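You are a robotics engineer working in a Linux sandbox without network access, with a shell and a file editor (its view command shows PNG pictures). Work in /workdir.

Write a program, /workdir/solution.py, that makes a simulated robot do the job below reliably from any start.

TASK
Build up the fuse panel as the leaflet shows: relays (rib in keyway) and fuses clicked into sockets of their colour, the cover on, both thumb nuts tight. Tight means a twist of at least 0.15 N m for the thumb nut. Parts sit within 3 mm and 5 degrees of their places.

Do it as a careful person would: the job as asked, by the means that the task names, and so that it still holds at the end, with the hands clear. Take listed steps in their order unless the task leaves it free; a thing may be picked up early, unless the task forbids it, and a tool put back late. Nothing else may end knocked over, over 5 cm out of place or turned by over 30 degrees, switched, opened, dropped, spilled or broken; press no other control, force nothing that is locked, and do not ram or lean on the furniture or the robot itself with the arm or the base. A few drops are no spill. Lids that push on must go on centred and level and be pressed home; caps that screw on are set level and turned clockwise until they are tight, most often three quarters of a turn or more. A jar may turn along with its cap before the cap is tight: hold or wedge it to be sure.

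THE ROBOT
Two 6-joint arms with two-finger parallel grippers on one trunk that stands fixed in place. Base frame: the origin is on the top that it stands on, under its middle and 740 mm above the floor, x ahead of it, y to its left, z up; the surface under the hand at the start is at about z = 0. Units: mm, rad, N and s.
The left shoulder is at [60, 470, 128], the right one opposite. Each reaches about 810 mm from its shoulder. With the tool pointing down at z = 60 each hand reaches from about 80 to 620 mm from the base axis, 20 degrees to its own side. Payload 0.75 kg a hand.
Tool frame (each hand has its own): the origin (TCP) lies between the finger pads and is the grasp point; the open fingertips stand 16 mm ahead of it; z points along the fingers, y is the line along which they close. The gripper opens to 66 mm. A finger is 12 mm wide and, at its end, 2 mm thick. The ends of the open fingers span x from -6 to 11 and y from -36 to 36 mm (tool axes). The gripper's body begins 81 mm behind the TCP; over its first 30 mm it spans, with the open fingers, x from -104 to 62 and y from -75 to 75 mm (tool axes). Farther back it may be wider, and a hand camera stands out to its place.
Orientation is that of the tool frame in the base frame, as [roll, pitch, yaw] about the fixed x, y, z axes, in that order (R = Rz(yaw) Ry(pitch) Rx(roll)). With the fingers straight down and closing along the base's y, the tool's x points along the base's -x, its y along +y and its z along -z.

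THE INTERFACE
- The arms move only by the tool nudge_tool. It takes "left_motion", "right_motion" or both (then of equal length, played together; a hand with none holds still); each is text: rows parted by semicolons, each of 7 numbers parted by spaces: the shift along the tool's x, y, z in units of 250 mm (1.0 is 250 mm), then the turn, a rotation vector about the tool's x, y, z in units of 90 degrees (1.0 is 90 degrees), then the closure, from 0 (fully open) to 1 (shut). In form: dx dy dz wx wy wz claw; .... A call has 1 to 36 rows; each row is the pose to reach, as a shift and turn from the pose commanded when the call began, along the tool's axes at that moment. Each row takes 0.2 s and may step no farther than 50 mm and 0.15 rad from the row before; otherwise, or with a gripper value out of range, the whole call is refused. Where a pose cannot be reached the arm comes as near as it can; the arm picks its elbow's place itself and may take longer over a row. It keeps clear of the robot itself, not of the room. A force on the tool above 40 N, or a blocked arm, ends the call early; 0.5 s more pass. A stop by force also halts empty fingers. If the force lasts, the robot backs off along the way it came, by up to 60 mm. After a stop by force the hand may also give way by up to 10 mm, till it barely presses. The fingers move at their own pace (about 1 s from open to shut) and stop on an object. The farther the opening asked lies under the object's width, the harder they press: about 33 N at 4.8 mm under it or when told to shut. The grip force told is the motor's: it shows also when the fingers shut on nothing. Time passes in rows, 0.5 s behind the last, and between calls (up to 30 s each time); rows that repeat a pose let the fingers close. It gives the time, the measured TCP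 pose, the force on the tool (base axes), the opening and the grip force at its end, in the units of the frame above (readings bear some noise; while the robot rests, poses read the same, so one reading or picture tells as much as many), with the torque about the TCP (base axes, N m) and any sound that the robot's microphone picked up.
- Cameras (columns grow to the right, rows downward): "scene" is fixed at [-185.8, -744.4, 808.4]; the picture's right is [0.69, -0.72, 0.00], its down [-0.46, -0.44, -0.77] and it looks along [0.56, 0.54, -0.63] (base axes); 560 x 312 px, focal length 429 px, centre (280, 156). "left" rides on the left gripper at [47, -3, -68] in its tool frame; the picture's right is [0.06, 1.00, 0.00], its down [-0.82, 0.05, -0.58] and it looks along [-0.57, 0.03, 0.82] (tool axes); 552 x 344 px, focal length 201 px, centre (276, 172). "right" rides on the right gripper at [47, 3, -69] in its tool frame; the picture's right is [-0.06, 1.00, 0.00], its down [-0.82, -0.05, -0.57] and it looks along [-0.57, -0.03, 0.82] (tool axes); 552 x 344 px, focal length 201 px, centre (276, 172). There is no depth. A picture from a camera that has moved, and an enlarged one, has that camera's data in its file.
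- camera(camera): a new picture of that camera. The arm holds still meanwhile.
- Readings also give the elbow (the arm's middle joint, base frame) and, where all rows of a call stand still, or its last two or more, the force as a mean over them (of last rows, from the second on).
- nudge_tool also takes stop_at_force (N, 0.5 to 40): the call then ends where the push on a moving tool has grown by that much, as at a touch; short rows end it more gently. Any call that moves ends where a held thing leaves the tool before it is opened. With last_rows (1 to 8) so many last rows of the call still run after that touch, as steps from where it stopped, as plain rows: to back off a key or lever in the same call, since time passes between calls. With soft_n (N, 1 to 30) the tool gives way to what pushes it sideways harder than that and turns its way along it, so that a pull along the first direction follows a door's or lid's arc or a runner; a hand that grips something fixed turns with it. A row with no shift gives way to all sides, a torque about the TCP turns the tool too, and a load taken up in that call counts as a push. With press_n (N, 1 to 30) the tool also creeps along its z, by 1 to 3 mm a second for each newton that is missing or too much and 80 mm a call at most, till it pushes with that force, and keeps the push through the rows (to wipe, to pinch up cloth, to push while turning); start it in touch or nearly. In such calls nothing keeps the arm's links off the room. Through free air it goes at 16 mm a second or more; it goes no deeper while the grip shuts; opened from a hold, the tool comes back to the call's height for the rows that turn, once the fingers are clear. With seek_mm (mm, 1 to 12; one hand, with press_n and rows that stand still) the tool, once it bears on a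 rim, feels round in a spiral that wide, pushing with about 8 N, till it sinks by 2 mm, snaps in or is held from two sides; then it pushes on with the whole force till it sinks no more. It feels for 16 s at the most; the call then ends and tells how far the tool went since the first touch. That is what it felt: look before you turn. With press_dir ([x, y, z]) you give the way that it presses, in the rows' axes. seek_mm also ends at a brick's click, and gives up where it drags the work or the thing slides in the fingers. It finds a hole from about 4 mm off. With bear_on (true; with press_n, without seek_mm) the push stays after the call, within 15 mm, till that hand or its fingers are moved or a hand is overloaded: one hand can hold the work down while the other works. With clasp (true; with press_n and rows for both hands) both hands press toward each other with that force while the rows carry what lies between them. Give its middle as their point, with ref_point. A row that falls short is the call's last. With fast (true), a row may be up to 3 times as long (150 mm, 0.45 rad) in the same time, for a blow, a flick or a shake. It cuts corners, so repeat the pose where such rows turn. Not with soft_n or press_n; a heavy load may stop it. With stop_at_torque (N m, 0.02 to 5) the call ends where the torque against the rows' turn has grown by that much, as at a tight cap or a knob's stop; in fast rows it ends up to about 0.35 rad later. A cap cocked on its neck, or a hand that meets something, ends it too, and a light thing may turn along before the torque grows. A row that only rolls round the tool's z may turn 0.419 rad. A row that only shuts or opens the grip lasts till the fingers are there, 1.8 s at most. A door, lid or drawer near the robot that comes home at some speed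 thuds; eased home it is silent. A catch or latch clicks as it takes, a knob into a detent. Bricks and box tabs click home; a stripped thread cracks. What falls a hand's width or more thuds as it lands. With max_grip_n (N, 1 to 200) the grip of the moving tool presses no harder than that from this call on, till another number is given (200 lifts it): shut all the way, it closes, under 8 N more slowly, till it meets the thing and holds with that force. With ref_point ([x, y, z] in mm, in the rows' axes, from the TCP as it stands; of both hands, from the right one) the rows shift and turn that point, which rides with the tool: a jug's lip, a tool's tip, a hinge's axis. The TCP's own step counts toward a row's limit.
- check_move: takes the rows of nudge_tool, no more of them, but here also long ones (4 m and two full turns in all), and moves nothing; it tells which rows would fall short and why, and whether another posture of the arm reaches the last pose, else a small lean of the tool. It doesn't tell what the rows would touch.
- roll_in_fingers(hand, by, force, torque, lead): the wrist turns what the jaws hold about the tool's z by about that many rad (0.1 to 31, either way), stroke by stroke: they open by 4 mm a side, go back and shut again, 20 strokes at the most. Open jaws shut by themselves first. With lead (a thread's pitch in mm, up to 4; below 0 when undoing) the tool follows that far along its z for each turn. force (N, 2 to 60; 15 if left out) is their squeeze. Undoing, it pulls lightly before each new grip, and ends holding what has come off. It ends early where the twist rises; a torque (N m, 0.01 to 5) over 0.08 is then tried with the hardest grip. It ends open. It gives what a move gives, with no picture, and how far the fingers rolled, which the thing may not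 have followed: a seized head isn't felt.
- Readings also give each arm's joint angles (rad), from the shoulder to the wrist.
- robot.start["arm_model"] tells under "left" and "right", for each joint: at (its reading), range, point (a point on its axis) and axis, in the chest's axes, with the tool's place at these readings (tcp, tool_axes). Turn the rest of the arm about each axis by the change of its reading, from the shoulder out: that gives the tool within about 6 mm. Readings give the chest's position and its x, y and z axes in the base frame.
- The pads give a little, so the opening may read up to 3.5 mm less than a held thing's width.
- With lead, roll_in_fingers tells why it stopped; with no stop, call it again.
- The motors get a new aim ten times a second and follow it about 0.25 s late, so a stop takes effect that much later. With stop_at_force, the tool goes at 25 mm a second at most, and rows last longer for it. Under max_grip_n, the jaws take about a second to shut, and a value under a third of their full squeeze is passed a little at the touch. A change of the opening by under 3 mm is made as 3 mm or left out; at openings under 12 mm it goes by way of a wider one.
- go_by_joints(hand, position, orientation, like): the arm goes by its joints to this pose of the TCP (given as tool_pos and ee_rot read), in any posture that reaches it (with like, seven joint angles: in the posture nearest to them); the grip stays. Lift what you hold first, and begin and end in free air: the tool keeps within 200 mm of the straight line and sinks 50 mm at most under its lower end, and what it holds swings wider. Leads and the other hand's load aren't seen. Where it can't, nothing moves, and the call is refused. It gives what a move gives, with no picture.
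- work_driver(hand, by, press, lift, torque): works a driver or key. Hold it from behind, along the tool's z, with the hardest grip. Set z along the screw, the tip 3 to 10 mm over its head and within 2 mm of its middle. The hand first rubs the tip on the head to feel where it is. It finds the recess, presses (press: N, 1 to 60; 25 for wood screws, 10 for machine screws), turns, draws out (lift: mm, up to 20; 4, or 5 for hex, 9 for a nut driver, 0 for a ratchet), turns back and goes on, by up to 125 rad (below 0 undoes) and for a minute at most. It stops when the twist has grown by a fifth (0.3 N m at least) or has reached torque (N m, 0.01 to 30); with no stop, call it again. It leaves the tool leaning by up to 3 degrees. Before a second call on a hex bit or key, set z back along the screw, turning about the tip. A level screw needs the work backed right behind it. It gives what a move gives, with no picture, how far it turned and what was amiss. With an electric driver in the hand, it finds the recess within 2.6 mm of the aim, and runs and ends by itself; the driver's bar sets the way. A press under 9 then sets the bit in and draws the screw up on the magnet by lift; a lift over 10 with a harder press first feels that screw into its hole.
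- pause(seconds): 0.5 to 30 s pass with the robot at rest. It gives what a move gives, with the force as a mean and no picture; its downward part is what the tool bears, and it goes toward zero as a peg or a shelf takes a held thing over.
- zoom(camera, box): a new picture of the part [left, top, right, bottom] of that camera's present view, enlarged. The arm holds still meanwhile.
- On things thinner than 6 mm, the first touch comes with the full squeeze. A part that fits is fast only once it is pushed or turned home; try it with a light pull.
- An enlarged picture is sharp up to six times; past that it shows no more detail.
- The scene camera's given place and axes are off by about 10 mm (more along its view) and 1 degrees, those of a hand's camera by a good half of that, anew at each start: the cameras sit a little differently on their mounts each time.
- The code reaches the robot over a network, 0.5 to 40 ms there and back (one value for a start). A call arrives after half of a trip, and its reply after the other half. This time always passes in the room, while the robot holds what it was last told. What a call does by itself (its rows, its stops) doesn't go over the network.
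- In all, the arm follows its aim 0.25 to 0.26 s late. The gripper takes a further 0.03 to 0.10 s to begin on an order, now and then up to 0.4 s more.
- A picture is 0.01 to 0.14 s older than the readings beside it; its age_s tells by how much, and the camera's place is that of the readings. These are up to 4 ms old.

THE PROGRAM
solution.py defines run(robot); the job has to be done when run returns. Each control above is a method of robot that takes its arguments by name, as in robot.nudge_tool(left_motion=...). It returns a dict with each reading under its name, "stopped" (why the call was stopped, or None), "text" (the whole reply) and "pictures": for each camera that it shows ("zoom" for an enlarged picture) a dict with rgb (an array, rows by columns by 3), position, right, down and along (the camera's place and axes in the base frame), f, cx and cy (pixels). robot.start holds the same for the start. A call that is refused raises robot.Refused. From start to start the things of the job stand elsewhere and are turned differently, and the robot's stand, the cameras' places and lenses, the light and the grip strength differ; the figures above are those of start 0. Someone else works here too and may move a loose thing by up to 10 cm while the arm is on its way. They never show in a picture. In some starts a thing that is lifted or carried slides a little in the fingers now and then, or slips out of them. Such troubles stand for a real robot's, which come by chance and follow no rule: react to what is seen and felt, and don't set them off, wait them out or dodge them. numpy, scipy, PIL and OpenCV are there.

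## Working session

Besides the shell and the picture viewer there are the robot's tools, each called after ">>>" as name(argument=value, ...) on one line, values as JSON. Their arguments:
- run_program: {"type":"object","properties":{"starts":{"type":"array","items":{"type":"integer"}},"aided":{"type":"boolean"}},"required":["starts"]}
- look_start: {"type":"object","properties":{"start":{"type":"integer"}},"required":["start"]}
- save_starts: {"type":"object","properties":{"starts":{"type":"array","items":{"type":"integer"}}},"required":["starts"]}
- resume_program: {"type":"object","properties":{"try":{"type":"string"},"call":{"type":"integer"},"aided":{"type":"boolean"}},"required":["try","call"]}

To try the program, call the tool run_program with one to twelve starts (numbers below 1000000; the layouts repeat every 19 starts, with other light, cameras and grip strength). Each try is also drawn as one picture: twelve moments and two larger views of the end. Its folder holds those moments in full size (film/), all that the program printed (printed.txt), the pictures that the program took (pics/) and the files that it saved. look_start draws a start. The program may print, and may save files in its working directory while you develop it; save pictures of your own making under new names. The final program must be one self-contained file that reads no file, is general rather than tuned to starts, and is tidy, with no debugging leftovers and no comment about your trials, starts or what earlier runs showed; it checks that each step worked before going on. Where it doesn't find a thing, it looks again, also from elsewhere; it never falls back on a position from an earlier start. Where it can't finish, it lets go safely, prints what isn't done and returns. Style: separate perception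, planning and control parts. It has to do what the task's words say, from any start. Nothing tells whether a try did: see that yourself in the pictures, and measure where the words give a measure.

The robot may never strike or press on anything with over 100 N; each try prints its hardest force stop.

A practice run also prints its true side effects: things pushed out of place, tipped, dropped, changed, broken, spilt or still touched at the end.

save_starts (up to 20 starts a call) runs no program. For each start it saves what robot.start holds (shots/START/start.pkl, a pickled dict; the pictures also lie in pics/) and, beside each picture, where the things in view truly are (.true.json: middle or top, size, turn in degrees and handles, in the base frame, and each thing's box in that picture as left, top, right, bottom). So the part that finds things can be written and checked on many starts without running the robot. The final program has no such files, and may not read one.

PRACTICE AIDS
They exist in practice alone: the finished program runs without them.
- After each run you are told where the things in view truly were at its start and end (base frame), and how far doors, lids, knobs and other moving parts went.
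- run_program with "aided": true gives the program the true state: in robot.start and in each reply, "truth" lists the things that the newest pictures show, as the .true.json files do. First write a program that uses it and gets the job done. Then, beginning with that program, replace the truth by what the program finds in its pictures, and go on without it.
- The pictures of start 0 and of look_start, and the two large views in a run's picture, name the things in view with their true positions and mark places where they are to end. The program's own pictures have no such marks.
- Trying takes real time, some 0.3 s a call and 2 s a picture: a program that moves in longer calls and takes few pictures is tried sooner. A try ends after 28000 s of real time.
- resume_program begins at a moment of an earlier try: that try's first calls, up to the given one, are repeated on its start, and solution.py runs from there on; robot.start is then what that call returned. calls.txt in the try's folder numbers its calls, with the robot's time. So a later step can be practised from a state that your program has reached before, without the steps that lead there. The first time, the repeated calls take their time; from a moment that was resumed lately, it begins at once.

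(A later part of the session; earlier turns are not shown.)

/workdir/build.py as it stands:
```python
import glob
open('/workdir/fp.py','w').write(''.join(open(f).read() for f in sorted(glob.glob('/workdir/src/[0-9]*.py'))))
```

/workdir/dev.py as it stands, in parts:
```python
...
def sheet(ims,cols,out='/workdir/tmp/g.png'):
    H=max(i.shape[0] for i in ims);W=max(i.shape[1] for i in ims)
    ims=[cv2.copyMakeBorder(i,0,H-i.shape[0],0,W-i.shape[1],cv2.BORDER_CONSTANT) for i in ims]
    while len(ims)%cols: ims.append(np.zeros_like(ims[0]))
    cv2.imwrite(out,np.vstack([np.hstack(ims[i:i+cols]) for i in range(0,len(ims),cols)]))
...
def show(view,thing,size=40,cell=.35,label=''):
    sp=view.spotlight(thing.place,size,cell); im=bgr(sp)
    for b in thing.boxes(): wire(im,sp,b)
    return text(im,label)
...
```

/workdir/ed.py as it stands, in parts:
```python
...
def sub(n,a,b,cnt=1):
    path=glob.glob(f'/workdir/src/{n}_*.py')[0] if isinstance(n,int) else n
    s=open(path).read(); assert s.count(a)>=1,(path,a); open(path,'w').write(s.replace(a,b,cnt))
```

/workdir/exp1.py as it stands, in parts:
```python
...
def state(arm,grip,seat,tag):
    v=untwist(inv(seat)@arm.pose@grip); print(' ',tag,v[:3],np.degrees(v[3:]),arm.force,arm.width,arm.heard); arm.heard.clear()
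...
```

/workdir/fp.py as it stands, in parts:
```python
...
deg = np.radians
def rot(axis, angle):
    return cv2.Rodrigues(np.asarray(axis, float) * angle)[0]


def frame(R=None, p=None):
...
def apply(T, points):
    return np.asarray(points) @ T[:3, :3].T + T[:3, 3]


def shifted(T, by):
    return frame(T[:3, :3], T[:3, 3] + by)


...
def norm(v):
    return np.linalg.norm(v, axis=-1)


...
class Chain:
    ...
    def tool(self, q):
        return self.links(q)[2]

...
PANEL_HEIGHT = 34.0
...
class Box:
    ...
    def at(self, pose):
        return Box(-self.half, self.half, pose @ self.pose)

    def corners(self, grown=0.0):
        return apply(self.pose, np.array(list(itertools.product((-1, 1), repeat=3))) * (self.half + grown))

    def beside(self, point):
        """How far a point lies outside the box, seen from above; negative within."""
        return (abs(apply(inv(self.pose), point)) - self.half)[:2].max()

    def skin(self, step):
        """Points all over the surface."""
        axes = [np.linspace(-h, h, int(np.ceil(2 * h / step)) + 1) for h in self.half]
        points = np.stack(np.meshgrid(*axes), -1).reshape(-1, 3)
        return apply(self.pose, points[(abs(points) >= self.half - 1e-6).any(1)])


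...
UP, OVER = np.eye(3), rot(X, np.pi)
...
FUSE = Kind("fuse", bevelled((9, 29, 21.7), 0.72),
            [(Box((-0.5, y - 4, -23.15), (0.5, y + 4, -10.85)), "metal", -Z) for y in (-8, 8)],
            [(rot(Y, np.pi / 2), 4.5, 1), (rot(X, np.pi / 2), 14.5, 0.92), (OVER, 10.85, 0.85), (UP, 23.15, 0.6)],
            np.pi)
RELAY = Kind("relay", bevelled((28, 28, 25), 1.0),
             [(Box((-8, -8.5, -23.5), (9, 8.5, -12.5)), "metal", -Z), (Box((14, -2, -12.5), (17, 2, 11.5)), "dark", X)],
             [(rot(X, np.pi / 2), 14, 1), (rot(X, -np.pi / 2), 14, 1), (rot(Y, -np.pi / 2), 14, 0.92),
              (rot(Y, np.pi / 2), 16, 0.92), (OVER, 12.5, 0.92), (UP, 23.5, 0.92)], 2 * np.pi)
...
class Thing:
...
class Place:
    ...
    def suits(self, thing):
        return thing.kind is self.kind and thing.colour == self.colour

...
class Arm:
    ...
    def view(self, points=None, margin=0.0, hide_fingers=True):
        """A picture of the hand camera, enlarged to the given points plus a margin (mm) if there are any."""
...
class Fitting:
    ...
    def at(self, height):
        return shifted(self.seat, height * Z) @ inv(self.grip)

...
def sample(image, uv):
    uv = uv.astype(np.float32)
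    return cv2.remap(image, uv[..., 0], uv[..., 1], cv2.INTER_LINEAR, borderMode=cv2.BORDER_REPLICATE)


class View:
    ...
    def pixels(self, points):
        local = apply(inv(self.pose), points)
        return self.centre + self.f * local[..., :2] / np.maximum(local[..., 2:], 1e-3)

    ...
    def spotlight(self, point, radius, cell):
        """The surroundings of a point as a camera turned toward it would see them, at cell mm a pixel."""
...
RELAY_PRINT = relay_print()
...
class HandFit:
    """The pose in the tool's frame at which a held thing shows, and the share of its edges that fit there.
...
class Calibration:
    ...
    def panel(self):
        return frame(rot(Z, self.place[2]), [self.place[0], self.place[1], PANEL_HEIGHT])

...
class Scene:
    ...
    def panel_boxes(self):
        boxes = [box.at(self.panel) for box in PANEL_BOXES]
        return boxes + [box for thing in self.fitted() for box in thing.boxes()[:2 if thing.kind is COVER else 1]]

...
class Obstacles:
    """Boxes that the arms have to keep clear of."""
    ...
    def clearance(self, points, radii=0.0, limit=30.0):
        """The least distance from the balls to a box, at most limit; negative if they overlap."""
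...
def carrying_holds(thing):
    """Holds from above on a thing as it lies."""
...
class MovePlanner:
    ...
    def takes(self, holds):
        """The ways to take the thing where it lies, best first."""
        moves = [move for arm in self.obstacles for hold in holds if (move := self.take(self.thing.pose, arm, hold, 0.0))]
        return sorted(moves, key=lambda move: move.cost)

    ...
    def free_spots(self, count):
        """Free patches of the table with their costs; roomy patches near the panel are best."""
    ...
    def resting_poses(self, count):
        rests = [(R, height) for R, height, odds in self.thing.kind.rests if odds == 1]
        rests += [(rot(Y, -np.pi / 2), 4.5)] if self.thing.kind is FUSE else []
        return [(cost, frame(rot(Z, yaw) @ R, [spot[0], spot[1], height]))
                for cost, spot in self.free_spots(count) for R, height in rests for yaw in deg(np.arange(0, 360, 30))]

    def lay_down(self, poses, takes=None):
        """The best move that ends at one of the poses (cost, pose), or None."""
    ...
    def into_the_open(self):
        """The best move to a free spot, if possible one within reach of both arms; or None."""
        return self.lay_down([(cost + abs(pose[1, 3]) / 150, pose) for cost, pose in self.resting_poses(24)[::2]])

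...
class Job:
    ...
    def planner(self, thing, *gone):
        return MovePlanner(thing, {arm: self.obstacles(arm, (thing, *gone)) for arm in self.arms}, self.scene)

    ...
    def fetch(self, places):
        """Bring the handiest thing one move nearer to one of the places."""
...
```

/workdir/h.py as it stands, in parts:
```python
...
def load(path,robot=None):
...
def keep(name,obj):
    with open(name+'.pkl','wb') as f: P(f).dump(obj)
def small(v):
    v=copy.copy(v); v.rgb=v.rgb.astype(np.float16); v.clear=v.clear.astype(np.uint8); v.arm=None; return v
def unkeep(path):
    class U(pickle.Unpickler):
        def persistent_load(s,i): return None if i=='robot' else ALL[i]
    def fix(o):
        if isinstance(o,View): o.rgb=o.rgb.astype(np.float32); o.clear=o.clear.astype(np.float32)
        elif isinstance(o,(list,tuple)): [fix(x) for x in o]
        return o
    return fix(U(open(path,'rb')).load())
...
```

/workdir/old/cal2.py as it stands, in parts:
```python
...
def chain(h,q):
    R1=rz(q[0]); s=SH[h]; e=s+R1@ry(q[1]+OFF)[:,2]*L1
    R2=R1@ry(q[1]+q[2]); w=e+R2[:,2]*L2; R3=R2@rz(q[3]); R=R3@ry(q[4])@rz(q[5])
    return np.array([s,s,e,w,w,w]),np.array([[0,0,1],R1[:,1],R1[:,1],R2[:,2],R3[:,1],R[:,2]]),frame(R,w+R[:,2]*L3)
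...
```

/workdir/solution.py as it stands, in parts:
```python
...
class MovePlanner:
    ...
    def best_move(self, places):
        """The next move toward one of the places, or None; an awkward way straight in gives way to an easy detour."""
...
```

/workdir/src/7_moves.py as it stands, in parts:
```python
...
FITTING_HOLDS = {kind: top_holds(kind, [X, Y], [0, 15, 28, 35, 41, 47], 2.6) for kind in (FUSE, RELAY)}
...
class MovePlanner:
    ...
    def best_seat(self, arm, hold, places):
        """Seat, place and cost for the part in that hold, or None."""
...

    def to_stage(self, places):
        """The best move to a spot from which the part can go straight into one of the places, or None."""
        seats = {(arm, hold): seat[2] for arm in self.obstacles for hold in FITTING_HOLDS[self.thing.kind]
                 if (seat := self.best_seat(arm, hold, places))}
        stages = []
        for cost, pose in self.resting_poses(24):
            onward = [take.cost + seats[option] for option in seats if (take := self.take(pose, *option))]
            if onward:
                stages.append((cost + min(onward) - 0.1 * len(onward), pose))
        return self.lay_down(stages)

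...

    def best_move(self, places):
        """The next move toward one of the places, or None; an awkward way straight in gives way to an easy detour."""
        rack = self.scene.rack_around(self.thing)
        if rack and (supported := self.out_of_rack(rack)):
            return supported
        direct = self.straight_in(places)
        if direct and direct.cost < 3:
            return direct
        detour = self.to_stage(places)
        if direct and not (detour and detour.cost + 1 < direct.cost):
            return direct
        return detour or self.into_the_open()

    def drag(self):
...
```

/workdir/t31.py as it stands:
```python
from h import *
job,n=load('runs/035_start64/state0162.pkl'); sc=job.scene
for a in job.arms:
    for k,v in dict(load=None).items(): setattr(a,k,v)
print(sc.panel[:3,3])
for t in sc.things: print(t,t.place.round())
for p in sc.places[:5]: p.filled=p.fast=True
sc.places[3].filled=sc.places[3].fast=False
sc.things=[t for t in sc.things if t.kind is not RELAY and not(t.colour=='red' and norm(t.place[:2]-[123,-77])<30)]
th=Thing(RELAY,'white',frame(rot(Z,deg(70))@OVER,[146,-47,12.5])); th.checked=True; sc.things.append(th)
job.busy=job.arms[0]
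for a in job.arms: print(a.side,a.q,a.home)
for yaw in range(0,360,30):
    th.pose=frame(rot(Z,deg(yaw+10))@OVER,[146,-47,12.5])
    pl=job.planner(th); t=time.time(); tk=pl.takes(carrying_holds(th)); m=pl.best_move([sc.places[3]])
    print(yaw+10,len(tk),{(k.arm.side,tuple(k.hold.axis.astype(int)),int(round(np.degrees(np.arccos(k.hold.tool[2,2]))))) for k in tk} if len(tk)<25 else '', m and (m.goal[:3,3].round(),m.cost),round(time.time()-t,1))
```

View /workdir/tmp/a.png

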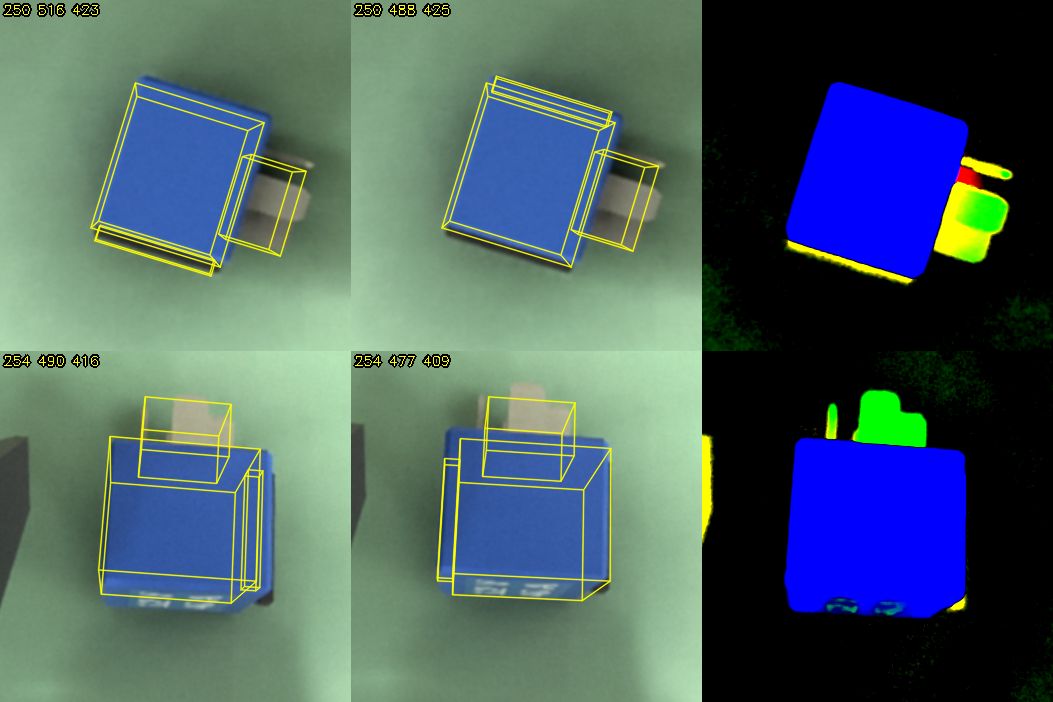

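```bash
cd /workdir && cat ed.py; ls runs | tr '\n' ' '; for p in hand hov upd; do echo $p $(ls runs/*/$p*.pkl 2>/dev/null | wc -l); done; ls runs/*/hand*.pkl | cut -d/ -f2 | uniq -c | tr '\n' ' '; cat src/3_control.py | sed -n 215,368p
```

```text
import glob
def sub(n,a,b,cnt=1):
    path=glob.glob(f'/workdir/src/{n}_*.py')[0] if isinstance(n,int) else n
    s=open(path).read(); assert s.count(a)>=1,(path,a); open(path,'w').write(s.replace(a,b,cnt))
002_start17 003_start0 004_start0 005_start0 006_start0 007_start0 008_start0 008_start2 008_start29 009_start0 010_start0 011_start0 011_start15 011_start9 012_start0 012_start19 012_start38 013_start0 014_start0 015_start0 016_start0 017_start0 018_start0 019_start1 019_start2 019_start3 019_start4 019_start5 019_start6 019_start7 019_start8 019_start9 020_start0 021_start0 022_start0 023_start0 024_start0 025_start0 026_start0 027_start0 030_start0 030_start1 030_start2 030_start3 030_start4 030_start5 030_start6 030_start7 033_start1 033_start12 033_start15 033_start3 033_start4 033_start6 033_start8 033_start9 035_start47 035_start53 035_start57 035_start59 035_start62 035_start64 035_start67 035_start68 036_start70 036_start71 036_start73 036_start74 036_start75 036_start79 036_start82 036_start88 037_start72 037_start91 037_start93 037_start95 038_start72 039_start72 040_start72 041_start72 042_start103 042_start104 042_start105 042_start106 042_start107 042_start108 042_start109 042_start110 043_start109 044_start111 044_start112 044_start113 044_start114 044_start115 044_start116 045_start117 045_start118 045_start119 045_start120 045_start121 045_start128 045_start129 hand 692
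hov 1339
upd 989
      5 020_start0       1 021_start0       1 026_start0       1 027_start0      26 030_start0      18 030_start1      32 030_start2      18 030_start3      23 030_start4      27 030_start5      12 030_start6      20 030_start7      29 033_start1      23 033_start12      16 033_start15      23 033_start3      23 033_start4      21 033_start6      26 033_start8       4 033_start9      20 035_start47      21 035_start53      20 035_start57      20 035_start59      20 035_start62      20 035_start64      20 035_start67      20 035_start68      20 036_start70      21 036_start71      21 036_start73      20 036_start74      20 036_start75      20 036_start79      20 036_start82      20 036_start88       4 037_start72       4 037_start91       4 037_start93       4 037_start95       1 040_start72       3 041_start72             last = q
        return self.send(self.spread(aims, 8.0))

    def click(self, top):
        """From above, press harder and harder on a part whose top is near a pose, until it clicks.

        Returns how far below that pose the fingertips got.
        """
        depth = lambda: top[2, 3] - self.pose[2, 3]
        self.line(shifted(top, 8 * Z))
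        self.settle(shifted(top, 7 * Z), 1.0, 3)
        self.heard.clear()
        self.line(shifted(top, -3 * Z), 8)
        for force in (12, 21, 28, 33, 37, 41):
            if not self.clicked and depth() < self.NOTHING_THERE:
                self.press(shifted(top, -depth() * Z), -force * Z)
        self.relax()
        return depth()

    def seek(self, force):
        """Feel round for a hole under the load, and push it in."""
        still = ";".join([f"0 0 0 0 0 0 {self.closure}"] * 3)
        self.call(self.robot.nudge_tool, press_n=force, seek_mm=3, **{self.side + "_motion": still})
        self.resync()

    def roll(self, angle, force, **options):
        """Turn the wrist while pushing with a force vector; False if that ended early."""
        aim, count = self.pushing(self.q, force), int(abs(angle) / 0.3) + 1
        aim[5] = self.aim[5]
        self.send(self.spread([aim], 4.0))
        return self.send([aim + np.eye(6)[5] * angle * (k + 1) / count for k in range(count)], **options)

    def withstands(self, torque):
        """Whether a nut between the fingers bears that much clockwise twist, once it has been turned on with it."""
        self.resync()
        self.grip(0)
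        for _ in range(22):
            self.send([self.aim + np.eye(6)[5] * 0.015])
            if self.width > 4 and abs(self.reading[self.side + "_ft_torque"][2]) > torque:
                return True
        return False

    def work_loose(self):
        """Draw the load up with a light pull, rocking it if it sits tight; False if it does not come out."""
        start, tight = self.pose, False
        for stroke in range(30):
            risen = (apply(self.pose, TIP) - apply(start, TIP))[2]
            if risen > 28:
                return True
            self.press(rocked(shifted(start, risen * Z), tight * (-1) ** stroke), 11 * Z, 8.0)
            tight |= self.force[2] < -6
        return False

    def relax(self):
        self.press(self.pose, np.zeros(3))

    def grip(self, width, force=200):
        """Open or shut the fingers to a width; zero squeezes, at most with the force."""
        self.closure, self.load = float(np.clip(1 - width / self.FULL_WIDTH, 0, 1)), None
        self.send([self.aim] * 2, max_grip_n=force)

    def rise(self, height, pace=20.0):
        """Go straight up, as far as the joints allow; False if the hand was held back."""
        steps = [self.chain.joints(shifted(self.pose, h * Z)) for h in np.linspace(0, height, int(height / 12) + 2)]
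        return self.follow([np.clip(q, self.chain.LOW - 0.1, self.chain.HIGH + 0.1) for q in steps[1:]], pace)

    # ---- camera

    def picture(self, box):
        picture = self.ask(self.robot.zoom, camera=self.side, box=[float(v) for v in box])["pictures"]["zoom"]
        read = self.chain.joints(camera_frame(picture) @ inv(self.mount))
        view = View(picture, self.camera_pose(read + self.offsets), self.gains)
        view.arm, view.read, view.tool, view.width = self, read, self.chain.tool(read + self.offsets), self.width
        return view

    def view(self, points=None, margin=0.0, hide_fingers=True):
        """A picture of the hand camera, enlarged to the given points plus a margin (mm) if there are any."""
        if points is None:
            view = self.picture([0, 0, *self.lens.size])
        else:
            view = self.picture(self.lens.box_around(apply(inv(self.camera_pose(self.q)), points), margin))
        if hide_fingers:
            view.hide_fingers()
        return view

    def panorama(self):
        """Two enlarged pictures that cover the clear upper half of the camera's view."""
        width, height = self.lens.size / 2
        views = [self.picture([left, 0, left + width, height]) for left in (0.1 * width, 0.9 * width)]
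        for view in views:
            view.hide_fingers()
        return views


class Fitting:
    """Moves that join the load of an arm to a seat. Heights are those of the load over the seat."""

    def __init__(self, arm, seat):
        self.arm, self.seat, self.grip = arm, seat, arm.load.pose

    def at(self, height):
        return shifted(self.seat, height * Z) @ inv(self.grip)

    @property
    def height(self):
        return (inv(self.seat) @ self.arm.pose @ self.grip)[2, 3]

    def come_down(self, clear, to):
        """Come to rest at a height that is clear, then go straight down."""
        self.arm.line(self.at(clear + 1))
        self.arm.settle(self.at(clear), 0.5)
        self.arm.line(self.at(to), 5)

    def find_way_in(self, clear, depth, force, strays):
        """Come down over the seat, or beside it by one of the strays, till a light push sinks the load below a depth."""
        aimed = self.seat
        for stray in [np.zeros(6)] + [side * np.array(stray) for stray in strays for side in (1, -1)]:
            self.seat = aimed @ twist(stray)
            self.come_down(clear, depth - 1.5)
            self.arm.press(self.at(self.height), -force * Z)
            if self.height < depth:
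                return True
        return False

    def push_in(self):
        """Push a part into its socket till it is well started; False if it does not go in."""
        if self.find_way_in(18, 10.3, 9, [(0, 1.6, 0, 0, 0, 0)]):
            for force in (16, 22, 26):
                if self.height > 6:
                    self.arm.press(self.at(self.height), -force * Z)
        self.arm.relax()
        return -3 < self.height < 7

    def lower_onto_studs(self):
        """Lower the cover over the studs; False if it does not come down."""
        if self.find_way_in(16, 9.5, 4, [(2, 0, 0, 0, 0, 0), (0, 2, 0, 0, 0, 0), (0, 0, 0, 0, 0, deg(1))]):
            self.arm.line(self.at(0), 5)
            self.arm.press(self.at(self.height), -8 * Z)
        self.arm.relax()
        return self.height < 2.5

    def start_thread(self):
        """Set a nut on its stud and turn it; True if it then stands a pull."""
        self.come_down(5, -0.5)
        self.arm.seek(9)
        for angle in (1.0, self.arm.STROKE - 1.0):
            self.arm.roll(angle, -9 * Z)
        before = self.height
        self.arm.press(self.arm.pose, 14 * Z)
        holds = self.height < before + 1.0
        self.arm.relax()
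        if not holds:
            self.arm.roll(-self.arm.STROKE, 0 * Z)
        return holds
```

```bash
cd /workdir && PYTHONPATH=. python3 - <<'E'
from ed import sub
sub(7,'''        for take in takes or self.takes(carrying_holds(self.thing))[:24]:
            for cost, pose in poses:
''','''        for tried, take in enumerate(takes or self.takes(carrying_holds(self.thing))):
            if moves and tried >= 24:
                break
            for cost, pose in poses:
''')
sub(7,'''    def into_the_open(self):
        """The best move to a free spot, if possible one within reach of both arms; or None."""
        return self.lay_down([(cost + abs(pose[1, 3]) / 150, pose) for cost, pose in self.resting_poses(24)[::2]])
''','''    def into_the_open(self, away_from=None):
        """The best move to a free spot, if possible one within reach of both arms; or None.

        A thing that cannot be tipped onto its usual side on the way is moved just as it lies.
        """
        as_it_lies = [(cost, frame(rot(Z, yaw) @ self.thing.pose[:3, :3], [spot[0], spot[1], self.thing.rest_height]))
                      for cost, spot in self.free_spots(24) for yaw in deg(np.arange(0, 360, 60))]
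        for poses in (self.resting_poses(24)[::2], as_it_lies):
            poses = [(cost + abs(pose[1, 3]) / 150, pose) for cost, pose in poses
                     if away_from is None or norm(pose[:3, 3] - away_from) > 120]
            if move := self.lay_down(poses):
                return move
        return None
''')
sub(2,'''    def boxes(self):
        return [box.at(self.pose) for box in self.kind.boxes]
''','''    @property
    def rest_height(self):
        """How high its middle is when it lies on the table as it is turned now."""
        return -min((box.corners() @ self.pose[2, :3]).min() for box in self.kind.boxes)

    def boxes(self):
        return [box.at(self.pose) for box in self.kind.boxes]
''')
sub(8,"self.planner(other).into_the_open():","self.planner(other).into_the_open(away_from=thing.place):")
E
python3 build.py && python3 t31.py | tail -12
cat > fuzz.py <<'E'
"""Offline planner fuzz: a needed part lies anywhere, any way up; is it got into its place?"""
from h import *
states=[sorted(glob.glob(d+'/state*.pkl'))[1] for d in sorted(glob.glob('runs/03[56]_start*'))]
def scenario(seed):
    g=np.random.default_rng(seed); job,_=load(states[seed%len(states)]); sc=job.scene
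    for a in job.arms: a.load=None; a.read_joints=(lambda a=a: a.home-a.offsets)
    job.busy=None; sc.failed_tools=[]
    k=g.choice([0,0,0,1,1,2,2,4]); step=sc.steps[k]
    done=[p for s in sc.steps[:k] for p in s]+[p for p in step if g.random()<.6]
    left=[p for p in step if p not in done] or [done.pop()]
    for p in done:
        p.filled=p.fast=True
        m=[t for t in sc.things if p.suits(t)]
        if m: sc.things.remove(m[0])
    place=left[0]; cands=[t for t in sc.things if place.suits(t)]
    if not cands: return None
    th=cands[0]
    for _ in range(2000):
        R,h,_o=th.kind.rests[g.integers(len(th.kind.rests))]
        if th.kind is FUSE and R is UP: continue
        xy=sc.panel[:2,3]+g.uniform(-1,1,2)*([170,230] if g.random()<.7 else [260,450])
        b=sc.panel_boxes()[0].beside(np.r_[xy,0]); base=PANEL_HEIGHT+4.5 if b<-5 else 0
        if base and (k==4 or g.random()<.6): continue
        th.pose=frame(rot(Z,g.uniform(0,7))@R,[*xy,h+base])
        if xy[0]<40 or min(norm(xy-a.chain.shoulder[:2]) for a in job.arms)>690: continue
        if Obstacles(sc.boxes((th,))).clearance(np.vstack([x.skin(6) for x in th.boxes()])+[0,0,.3])>0.1: break
    for t in sc.things: t.checked=True
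    return job,th,[p for p in left if p.suits(th)]
def play(job,th,places):
    sc=job.scene; hist=[]; state={}
    def take(m): sc.things.remove(m.thing); state['t']=m.thing
    def lay(arm,pose): t=state['t']; t.pose=pose; sc.things.append(t); hist.append('lay' if t is th else 'nb')
    def fit(m): hist.append('IN'); state['done']=1
    def slide(t,arm,tool,shift): t.pose=shifted(t.pose,shift); hist.append('slide')
    job.take,job.lay,job.insert,job.screw_on,job.slide=take,lay,fit,fit,slide
    job.effort=lambda t,p: t is not th
    for _ in range(7):
        try: job.fetch(places)
        except Trouble as e: hist.append('TROUBLE '+str(e)); break
        if 'done' in state: break
    return hist
if __name__=='__main__':
    for seed in eval(sys.argv[1]):
        s=scenario(seed)
        if s is None: continue
        job,th,places=s; d=f'{seed} {th} up={th.pose[2,:3].round().astype(int)} at {th.place.round().astype(int)} rel {(th.place-job.scene.panel[:3,3]).round().astype(int)}'
        t=time.time(); h=play(job,th,places); print('ok ' if h[-1:]==['IN'] else 'BAD',d,h,f'{time.time()-t:.0f}s',flush=True)
E
export OMP_NUM_THREADS=1 OPENBLAS_NUM_THREADS=1; (timeout 500 python3 fuzz.py "range(0,200,2)" > tmp/f0.txt 2>&1 &) ; timeout 500 python3 fuzz.py "range(1,200,2)" > tmp/f1.txt 2>&1; sleep 5; cat tmp/f0.txt tmp/f1.txt | cut -c1-3 | sort | uniq -c; grep -hv "^ok" tmp/f0.txt tmp/f1.txt | head -40
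```

```text
10 153  (array([190., 120.,  14.]), 3.356787866962037) 2.0
40 167  (array([ 90., -40.,  14.]), 7.260027558529629) 2.4
70 131  (array([130., -80.,  13.]), 0.621853526346593) 3.3
100 156  (array([130., -80.,  13.]), 0.6217380169879313) 4.0
130 162  (array([130., -80.,  12.]), 0.6220434521784326) 4.1
160 135  (array([ 130., -140.,   14.]), 3.6311791914297795) 2.1
190 156  (array([ 130., -200.,   14.]), 1.8878987916858003) 2.1
220 166  (array([130., -80.,  12.]), 0.6218084907703614) 3.8
250 132  (array([130., -80.,  12.]), 0.6213218590009714) 3.3
280 154  (array([130., -80.,  13.]), 0.6212305675658062) 4.1
310 168  (array([ 130., -200.,   14.]), 1.832565242889713) 2.2
340 131  (array([  90., -240.,   14.]), 1.9286611360674097) 2.0
     17 BAD
    163 ok 
BAD 4 red fuse up=[ 0  0 -1] at [466  -9  11] rel [193  40 -23] ['lay', 'lay', 'lay', 'lay', 'lay', 'lay', 'lay'] 34s
BAD 64 red fuse up=[ 0  0 -1] at [ 154 -263   11] rel [-119 -214  -23] ['lay', 'lay', 'lay', 'lay', 'lay', 'lay', 'lay'] 34s
BAD 66 dark thumb nut up=[0 1 0] at [ 221 -213   12] rel [ -56 -164  -22] ['lay', 'lay', 'lay', 'lay', 'lay', 'lay', 'lay'] 32s
BAD 90 green fuse up=[0 1 0] at [397  12  14] rel [121 -39 -20] ['lay', 'lay', 'lay', 'lay', 'lay', 'lay', 'lay'] 27s
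BAD 124 dark thumb nut up=[0 1 0] at [406  91  12] rel [129 140 -22] ['lay', 'lay', 'lay', 'lay', 'lay', 'lay', 'lay'] 49s
BAD 138 green fuse up=[ 0  0 -1] at [ 163 -142   11] rel [-113 -193  -23] ['lay', 'lay', 'lay', 'lay', 'lay', 'lay', 'lay'] 35s
BAD 7 dark thumb nut up=[0 1 0] at [ 135 -226   12] rel [-143 -180  -22] ['lay', 'lay', 'lay', 'lay', 'lay', 'lay', 'lay'] 48s
BAD 15 dark thumb nut up=[0 1 0] at [115 -20  12] rel [-155   33  -22] ['lay', 'lay', 'lay', 'lay', 'lay', 'lay', 'lay'] 38s
BAD 33 dark thumb nut up=[0 1 0] at [171 -39  12] rel [-101    7  -22] ['lay', 'lay', 'lay', 'lay', 'lay', 'lay', 'lay'] 27s
BAD 45 dark thumb nut up=[0 1 0] at [441 -41  12] rel [162   9 -22] ['lay', 'lay', 'lay', 'lay', 'lay', 'lay', 'lay'] 24s
BAD 47 blue relay up=[ 0  0 -1] at [ 235 -223   12] rel [ -34 -171  -22] ['lay', 'lay', 'lay', 'lay', 'lay', 'lay', 'lay'] 19s
BAD 55 dark thumb nut up=[0 1 0] at [138 -53  12] rel [-140   -7  -22] ['lay', 'lay', 'lay', 'lay', 'lay', 'lay', 'lay'] 32s
BAD 99 dark thumb nut up=[0 1 0] at [436 108  12] rel [161  53 -22] ['lay', 'lay', 'lay', 'lay', 'lay', 'lay', 'lay'] 24s
BAD 103 yellow fuse up=[ 0  0 -1] at [120 113  11] rel [-158  160  -23] ['lay', 'lay', 'lay', 'lay', 'lay', 'lay', 'lay'] 36s
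BAD 123 blue relay up=[ 0  0 -1] at [ 501 -302   12] rel [ 220 -201  -22] ['lay', 'lay', 'lay', 'lay', 'lay', 'lay', 'lay'] 13s
BAD 125 yellow fuse up=[ 0  0 -1] at [ 218 -225   11] rel [ -60 -175  -23] ['lay', 'lay', 'lay', 'lay', 'lay', 'lay', 'lay'] 35s
BAD 145 orange fuse up=[ 0  0 -1] at [ 413 -259   11] rel [ 141 -213  -23] ['lay', 'lay', 'lay', 'lay', 'lay', 'lay', 'lay'] 31s
```

```bash
cd /workdir; cat tmp/f0.txt tmp/f1.txt | sed -E 's/^(ok |BAD) [0-9]+ [a-z]+ (fuse|relay|thumb nut) up=(\[[^]]*\]).*\] (\[.*\]) [0-9]+s/\2 \3 \1 \4/' | sort | uniq -c | sort -k2,6
cat > t33.py <<'E'
from fuzz import *
for seed in eval(sys.argv[1]):
    job,th,places=scenario(seed); print(seed,th,th.pose[2,:3].round(),th.place.round())
    for it in range(3):
        pl=job.planner(th); tk=pl.takes(carrying_holds(th))
        print('  takes',len(tk),collections.Counter((k.arm.side[0],tuple(abs(k.hold.axis).astype(int)),int(round(np.degrees(np.arccos(-(th.pose@k.hold.tool)[2,2]))))) for k in tk))
        m=pl.best_move(places); print('  ->',m.place,m.goal[2,:3].round(),m.goal[:3,3].round(),round(m.cost,1))
        if m.place: break
        th.pose=m.goal
E
python3 t33.py "[4,90,66,47]"
```

```text
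      1 fuse [ 0  0 -1] ok  ['lay', 'lay', 'lay', 'IN']
      3 fuse [ 0  0 -1] ok  ['lay', 'lay', 'lay', 'lay', 'IN']
      5 fuse [ 0  0 -1] ok  ['lay', 'lay', 'IN']
      6 fuse [ 0  0 -1] BAD ['lay', 'lay', 'lay', 'lay', 'lay', 'lay', 'lay']
     24 fuse [ 0  0 -1] ok  ['lay', 'IN']
      9 fuse [-1  0  0] ok  ['IN']
     16 fuse [-1  0  0] ok  ['lay', 'IN']
      1 fuse [0 1 0] BAD ['lay', 'lay', 'lay', 'lay', 'lay', 'lay', 'lay']
      1 fuse [0 1 0] ok  ['lay', 'lay', 'lay', 'lay', 'IN']
      4 fuse [0 1 0] ok  ['lay', 'lay', 'IN']
     12 fuse [0 1 0] ok  ['lay', 'IN']
     13 fuse [0 1 0] ok  ['IN']
      2 relay [ 0  0 -1] BAD ['lay', 'lay', 'lay', 'lay', 'lay', 'lay', 'lay']
      5 relay [ 0  0 -1] ok  ['lay', 'lay', 'IN']
      8 relay [ 0  0 -1] ok  ['lay', 'IN']
      5 relay [ 0 -1  0] ok  ['IN']
      5 relay [ 0 -1  0] ok  ['lay', 'IN']
      1 relay [-1  0  0] ok  ['IN']
      2 relay [-1  0  0] ok  ['lay', 'lay', 'IN']
      3 relay [-1  0  0] ok  ['lay', 'IN']
     10 relay [0 0 1] ok  ['IN']
      2 relay [0 1 0] ok  ['IN']
      6 relay [0 1 0] ok  ['lay', 'IN']
      2 relay [1 0 0] ok  ['IN']
      2 relay [1 0 0] ok  ['lay', 'lay', 'IN']
      4 relay [1 0 0] ok  ['lay', 'IN']
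      1 thumb nut [0 0 1] ok  ['slide', 'IN']
      6 thumb nut [0 0 1] ok  ['IN']
      7 thumb nut [0 0 1] ok  ['lay', 'IN']
      2 thumb nut [0 1 0] ok  ['lay', 'lay', 'IN']
      4 thumb nut [0 1 0] ok  ['lay', 'IN']
      8 thumb nut [0 1 0] BAD ['lay', 'lay', 'lay', 'lay', 'lay', 'lay', 'lay']
4 red fuse [ 0.  0. -1.] [466.  -9.  11.]
  takes 54 Counter({('r', (0, 1, 0), 20): 12, ('l', (1, 0, 0), 20): 12, ('l', (1, 0, 0), 38): 12, ('r', (0, 1, 0), 38): 6, ('l', (0, 1, 0), 38): 6, ('l', (1, 0, 0), 52): 6})
  -> None [ 0.  0. -1.] [130.  20.  11.] 0.4
  takes 158 Counter({('r', (0, 1, 0), 20): 24, ('l', (0, 1, 0), 20): 24, ('l', (1, 0, 0), 20): 21, ('r', (1, 0, 0), 20): 21, ('l', (1, 0, 0), 0): 12, ('l', (0, 1, 0), 0): 12, ('r', (0, 1, 0), 0): 12, ('r', (1, 0, 0), 0): 12, ('l', (1, 0, 0), 38): 10, ('r', (0, 1, 0), 38): 5, ('l', (0, 1, 0), 38): 5})
  -> None [ 0.  0. -1.] [130. -40.  11.] 0.4
  takes 137 Counter({('r', (1, 0, 0), 20): 24, ('r', (0, 1, 0), 20): 21, ('l', (0, 1, 0), 20): 21, ('r', (0, 1, 0), 0): 12, ('r', (1, 0, 0), 0): 12, ('l', (0, 1, 0), 0): 12, ('r', (1, 0, 0), 38): 12, ('l', (1, 0, 0), 20): 9, ('l', (1, 0, 0), 0): 6, ('r', (1, 0, 0), 52): 6, ('r', (0, 1, 0), 38): 1, ('l', (0, 1, 0), 38): 1})
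  -> None [ 0.  0. -1.] [130.   0.  11.] 0.1
90 green fuse [0. 1. 0.] [397.  12.  14.]
  takes 24 Counter({('l', (1, 0, 0), 0): 12, ('l', (1, 0, 0), 20): 8, ('r', (1, 0, 0), 20): 4})
  -> None [0. 1. 0.] [130.  80.  14.] 0.7
  takes 112 Counter({('l', (1, 0, 0), 20): 24, ('l', (1, 0, 0), 0): 12, ('l', (1, 0, 0), 38): 12, ('l', (0, 0, 1), 20): 12, ('r', (0, 0, 1), 20): 12, ('r', (1, 0, 0), 0): 6, ('r', (1, 0, 0), 20): 6, ('l', (1, 0, 0), 52): 6, ('l', (0, 0, 1), 0): 6, ('r', (0, 0, 1), 0): 6, ('l', (0, 0, 1), 38): 4, ('r', (1, 0, 0), 38): 3, ('r', (0, 0, 1), 38): 3})
  -> None [0. 1. 0.] [90. 80. 14.] 0.7
  takes 70 Counter({('l', (1, 0, 0), 20): 13, ('l', (0, 0, 1), 20): 9, ('r', (0, 0, 1), 20): 9, ('l', (1, 0, 0), 0): 6, ('r', (1, 0, 0), 0): 6, ('l', (1, 0, 0), 52): 6, ('l', (0, 0, 1), 0): 6, ('r', (0, 0, 1), 0): 6, ('r', (1, 0, 0), 20): 3, ('l', (0, 0, 1), 38): 3, ('r', (0, 0, 1), 38): 3})
  -> None [0. 1. 0.] [130.  80.  14.] 0.6
66 dark thumb nut [0. 1. 0.] [ 221. -213.   12.]
  takes 34 Counter({('r', (1, 0, 0), 20): 12, ('r', (1, 0, 0), 38): 12, ('r', (1, 0, 0), 52): 6, ('r', (1, 0, 0), 0): 3, ('r', (0, 0, 1), 52): 1})
  -> None [0. 1. 0.] [130.  20.  12.] 0.5
  takes 81 Counter({('r', (1, 0, 0), 20): 24, ('r', (1, 0, 0), 0): 12, ('l', (1, 0, 0), 20): 12, ('r', (1, 0, 0), 38): 9, ('l', (1, 0, 0), 0): 6, ('l', (0, 0, 1), 0): 5, ('r', (0, 0, 1), 0): 5, ('l', (0, 0, 1), 20): 4, ('r', (0, 0, 1), 20): 4})
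  -> None [0. 1. 0.] [130. -40.  12.] 0.4
  takes 78 Counter({('l', (0, 0, 1), 20): 12, ('r', (1, 0, 0), 0): 11, ('l', (1, 0, 0), 0): 11, ('r', (1, 0, 0), 20): 10, ('l', (1, 0, 0), 20): 10, ('r', (0, 0, 1), 20): 9, ('r', (0, 0, 1), 0): 6, ('l', (0, 0, 1), 0): 6, ('r', (0, 0, 1), 52): 3})
  -> None [0. 1. 0.] [130.   0.  12.] 0.1
47 blue relay [ 0.  0. -1.] [ 235. -223.   12.]
  takes 53 Counter({('r', (1, 0, 0), 20): 11, ('r', (0, 1, 0), 20): 11, ('r', (1, 0, 0), 0): 10, ('r', (0, 1, 0), 0): 8, ('r', (0, 1, 0), 38): 8, ('r', (0, 1, 0), 52): 3, ('r', (1, 0, 0), 38): 2})
  -> None [ 0.  0. -1.] [150. -40.  13.] 1.0
  takes 143 Counter({('r', (0, 1, 0), 20): 21, ('l', (0, 1, 0), 20): 21, ('r', (1, 0, 0), 20): 16, ('l', (1, 0, 0), 20): 16, ('r', (0, 1, 0), 38): 13, ('r', (1, 0, 0), 0): 12, ('l', (1, 0, 0), 0): 12, ('l', (0, 1, 0), 0): 12, ('r', (0, 1, 0), 0): 12, ('r', (0, 1, 0), 52): 6, ('r', (1, 0, 0), 38): 1, ('l', (0, 1, 0), 38): 1})
  -> None [ 0.  0. -1.] [150.  60.  13.] 1.2
  takes 124 Counter({('l', (0, 1, 0), 20): 21, ('l', (1, 0, 0), 20): 15, ('l', (0, 1, 0), 38): 13, ('l', (1, 0, 0), 0): 12, ('r', (1, 0, 0), 0): 12, ('r', (0, 1, 0), 0): 12, ('l', (0, 1, 0), 0): 12, ('r', (1, 0, 0), 20): 12, ('r', (0, 1, 0), 20): 11, ('l', (0, 1, 0), 52): 2, ('l', (1, 0, 0), 38): 1, ('r', (0, 1, 0), 38): 1})
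  -> None [ 0.  0. -1.] [150. -40.  13.] 0.9
```

```bash
cd /workdir && PYTHONPATH=. python3 - <<'E'
from ed import sub
import re
s=open('src/7_moves.py').read()
a=s.index('    def to_stage(self, places):'); b=s.index('    def best_move(self, places):')
s=s[:a]+'''    def lay_ready(self, poses, ways):
        """The best move to one of the poses from which one of the ways (a cost for each arm and hold) leads on; or None."""
        stages = []
        for cost, pose in poses:
            onward = [take.cost + ways[way] for way in ways if (take := self.take(pose, *way))]
            if onward:
                stages.append((cost + min(onward) - 0.1 * len(onward), pose))
        return self.lay_down(stages)

    def to_stage(self, places):
        """The best move to a spot from which the part can go straight into one of the places, or None."""
        seats = {(arm, hold): seat[2] for arm in self.obstacles for hold in FITTING_HOLDS[self.thing.kind]
                 if (seat := self.best_seat(arm, hold, places))}
        return self.lay_ready(self.resting_poses(24), seats)

    def into_the_open(self, away_from=None):
        """The best move to a free spot, if possible one within reach of both arms; or None."""
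        return self.lay_down([(cost + abs(pose[1, 3]) / 150, pose) for cost, pose in self.resting_poses(24)[::2]
                              if away_from is None or norm(pose[:3, 3] - away_from) > 120])

    def ready_to_tip(self):
        """The best move, without tipping the thing, to a spot from which it can be tipped onto its usual side; or None."""
        thing, rests = self.thing, self.resting_poses(24)[::2]
        tippings = {(arm, hold): 0 for arm in self.obstacles for hold in carrying_holds(thing)
                    if any(self.take(pose, arm, hold) for _, pose in rests)}
        poses = [(cost, frame(rot(Z, yaw) @ thing.pose[:3, :3], [spot[0], spot[1], thing.rest_height]))
                 for cost, spot in self.free_spots(24) for yaw in deg(np.arange(0, 360, 30))]
        return self.lay_ready(poses, tippings)

'''+s[b:]
s=s.replace("return detour or self.into_the_open()\n","return detour or self.into_the_open() or self.ready_to_tip()\n")
open('src/7_moves.py','w').write(s)
E
python3 build.py; export OMP_NUM_THREADS=1 OPENBLAS_NUM_THREADS=1
cat > fz.sh <<'E'
export OMP_NUM_THREADS=1 OPENBLAS_NUM_THREADS=1
timeout $3 python3 fuzz.py "range($1,$2,2)" > tmp/f0.txt 2>&1 &
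timeout $3 python3 fuzz.py "range($1+1,$2,2)" > tmp/f1.txt 2>&1; wait
cat tmp/f0.txt tmp/f1.txt | sed -E 's/^(ok |BAD) [0-9]+ [a-z]+ (fuse|relay|thumb nut) up=(\[[^]]*\]).*\] (\[.*\]) [0-9]+s/\2 \3 \1 \4/' | sort | uniq -c | sort -k2,6
grep -hv "^ok" tmp/f0.txt tmp/f1.txt | head -30
E
bash fz.sh 0 260 540
```

```text
      1 fuse [ 0  0 -1] ok  ['lay', 'lay', 'lay', 'IN']
     16 fuse [ 0  0 -1] ok  ['lay', 'lay', 'IN']
     28 fuse [ 0  0 -1] ok  ['lay', 'IN']
     11 fuse [-1  0  0] ok  ['IN']
     19 fuse [-1  0  0] ok  ['lay', 'IN']
      1 fuse [0 1 0] ok  ['lay', 'lay', 'lay', 'IN']
      8 fuse [0 1 0] ok  ['lay', 'lay', 'IN']
     10 fuse [0 1 0] ok  ['lay', 'IN']
     16 fuse [0 1 0] ok  ['IN']
      8 relay [ 0  0 -1] ok  ['lay', 'lay', 'IN']
      9 relay [ 0  0 -1] ok  ['lay', 'IN']
      5 relay [ 0 -1  0] ok  ['IN']
      6 relay [ 0 -1  0] ok  ['lay', 'IN']
      1 relay [-1  0  0] ok  ['IN']
      2 relay [-1  0  0] ok  ['lay', 'lay', 'IN']
      4 relay [-1  0  0] ok  ['lay', 'IN']
     12 relay [0 0 1] ok  ['IN']
      2 relay [0 1 0] ok  ['IN']
      7 relay [0 1 0] ok  ['lay', 'IN']
      2 relay [1 0 0] ok  ['IN']
      3 relay [1 0 0] ok  ['lay', 'lay', 'IN']
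      7 relay [1 0 0] ok  ['lay', 'IN']
      1 thumb nut [0 0 1] ok  ['slide', 'IN']
      7 thumb nut [0 0 1] ok  ['IN']
      7 thumb nut [0 0 1] ok  ['lay', 'IN']
      5 thumb nut [0 1 0] ok  ['lay', 'IN']
     13 thumb nut [0 1 0] ok  ['lay', 'lay', 'IN']
```

```bash
cd /workdir && cat > t34.py <<'E'
from h import *
out=[]
for f in sorted(glob.glob('runs/03[3-7]*/hand*.pkl')):
    views,th,grip=unkeep(f)
    if th.kind is not RELAY: continue
    fit=HandFit(views,th); v=views[-1]
    out.append((f,small(v),Thing(RELAY,th.colour,v.tool@fit.pose),fit.share))
keep('tmp/relay_hand',out); print(len(out))
E
OMP_NUM_THREADS=1 python3 t34.py; cat > t35.py <<'E'
from h import *
data=unkeep('tmp/relay_hand.pkl'); rows=[]
def matches(view,thing,lift):
    top=apply(thing.pose,(thing.kind.size/2+lift)*Z)
    spot,steps=view.spotlight(top,18,0.25),np.arange(-11.5,12,0.5)
    face=np.stack(np.meshgrid(steps,steps,[0],indexing='ij'),-1)[:,:,0]
    ink=sample(spot.rgb[...,1],spot.pixels(top+face@thing.pose[:3,:3].T))*(-1 if thing.colour=='white' else 1)
    raw=ink
    ink=cv2.GaussianBlur(ink,(0,0),0.8)-cv2.GaussianBlur(ink,(0,0),8)
    return [cv2.matchTemplate(ink,np.rot90(RELAY_PRINT,k).copy(),cv2.TM_CCOEFF_NORMED).max() for k in range(4)],raw
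for f,v,t,share in data:
    top=apply(t.pose,12.5*Z); facing=(v.eye-top)@t.pose[:3,2]/norm(v.eye-top)
    M=np.array([matches(v,t,l)[0] for l in (-1.5,-.75,0,.75,1.5)])
    rows.append((facing,f,t.colour,M[2],M.max(0),share,v,t))
rows.sort(key=lambda r:r[0]); ims=[]
for r in rows:
    if r[0]<.6 or r[4][0]<.72 or r[4][1:].max()>.62: print(f'{r[0]:.2f}',r[1][5:],r[2],r[3],r[4],f'{r[5]:.2f}')
    if r[0]<.6: ims.append(cv2.resize(show(r[6],r[7],24,.2,f'{r[0]:.2f} {r[4][0]:.2f}'),(200,200)))
print(len(rows)); sheet(ims[:40],8,'tmp/a.png')
E
python3 t35.py
```

```text
122
0.11 033_start1/hand0413.pkl blue [0.74 0.4  0.45 0.45] [0.74 0.4  0.45 0.45] 0.74
0.13 035_start64/hand0255.pkl white [0.75 0.38 0.32 0.42] [0.75 0.38 0.48 0.43] 0.64
0.13 035_start64/hand0327.pkl white [0.77 0.4  0.35 0.41] [0.77 0.4  0.48 0.41] 0.63
0.14 035_start59/hand0348.pkl white [0.78 0.34 0.33 0.36] [0.78 0.34 0.42 0.41] 0.64
0.15 035_start59/hand0421.pkl purple [0.75 0.36 0.44 0.42] [0.75 0.37 0.58 0.46] 0.78
0.15 035_start59/hand0276.pkl white [0.76 0.32 0.37 0.4 ] [0.76 0.36 0.42 0.43] 0.66
0.17 036_start70/hand0304.pkl purple [0.82 0.38 0.41 0.47] [0.82 0.4  0.53 0.49] 0.74
0.36 036_start70/hand0372.pkl blue [0.77 0.38 0.3  0.43] [0.8  0.4  0.46 0.45] 0.55
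0.68 033_start12/hand0468.pkl purple [0.32 0.36 0.84 0.31] [0.45 0.37 0.84 0.32] 0.56
0.83 033_start12/hand0401.pkl purple [0.3  0.35 0.88 0.33] [0.41 0.36 0.88 0.33] 0.58
0.98 033_start12/hand0343.pkl purple [0.27 0.34 0.86 0.31] [0.33 0.36 0.87 0.32] 0.62
122
```

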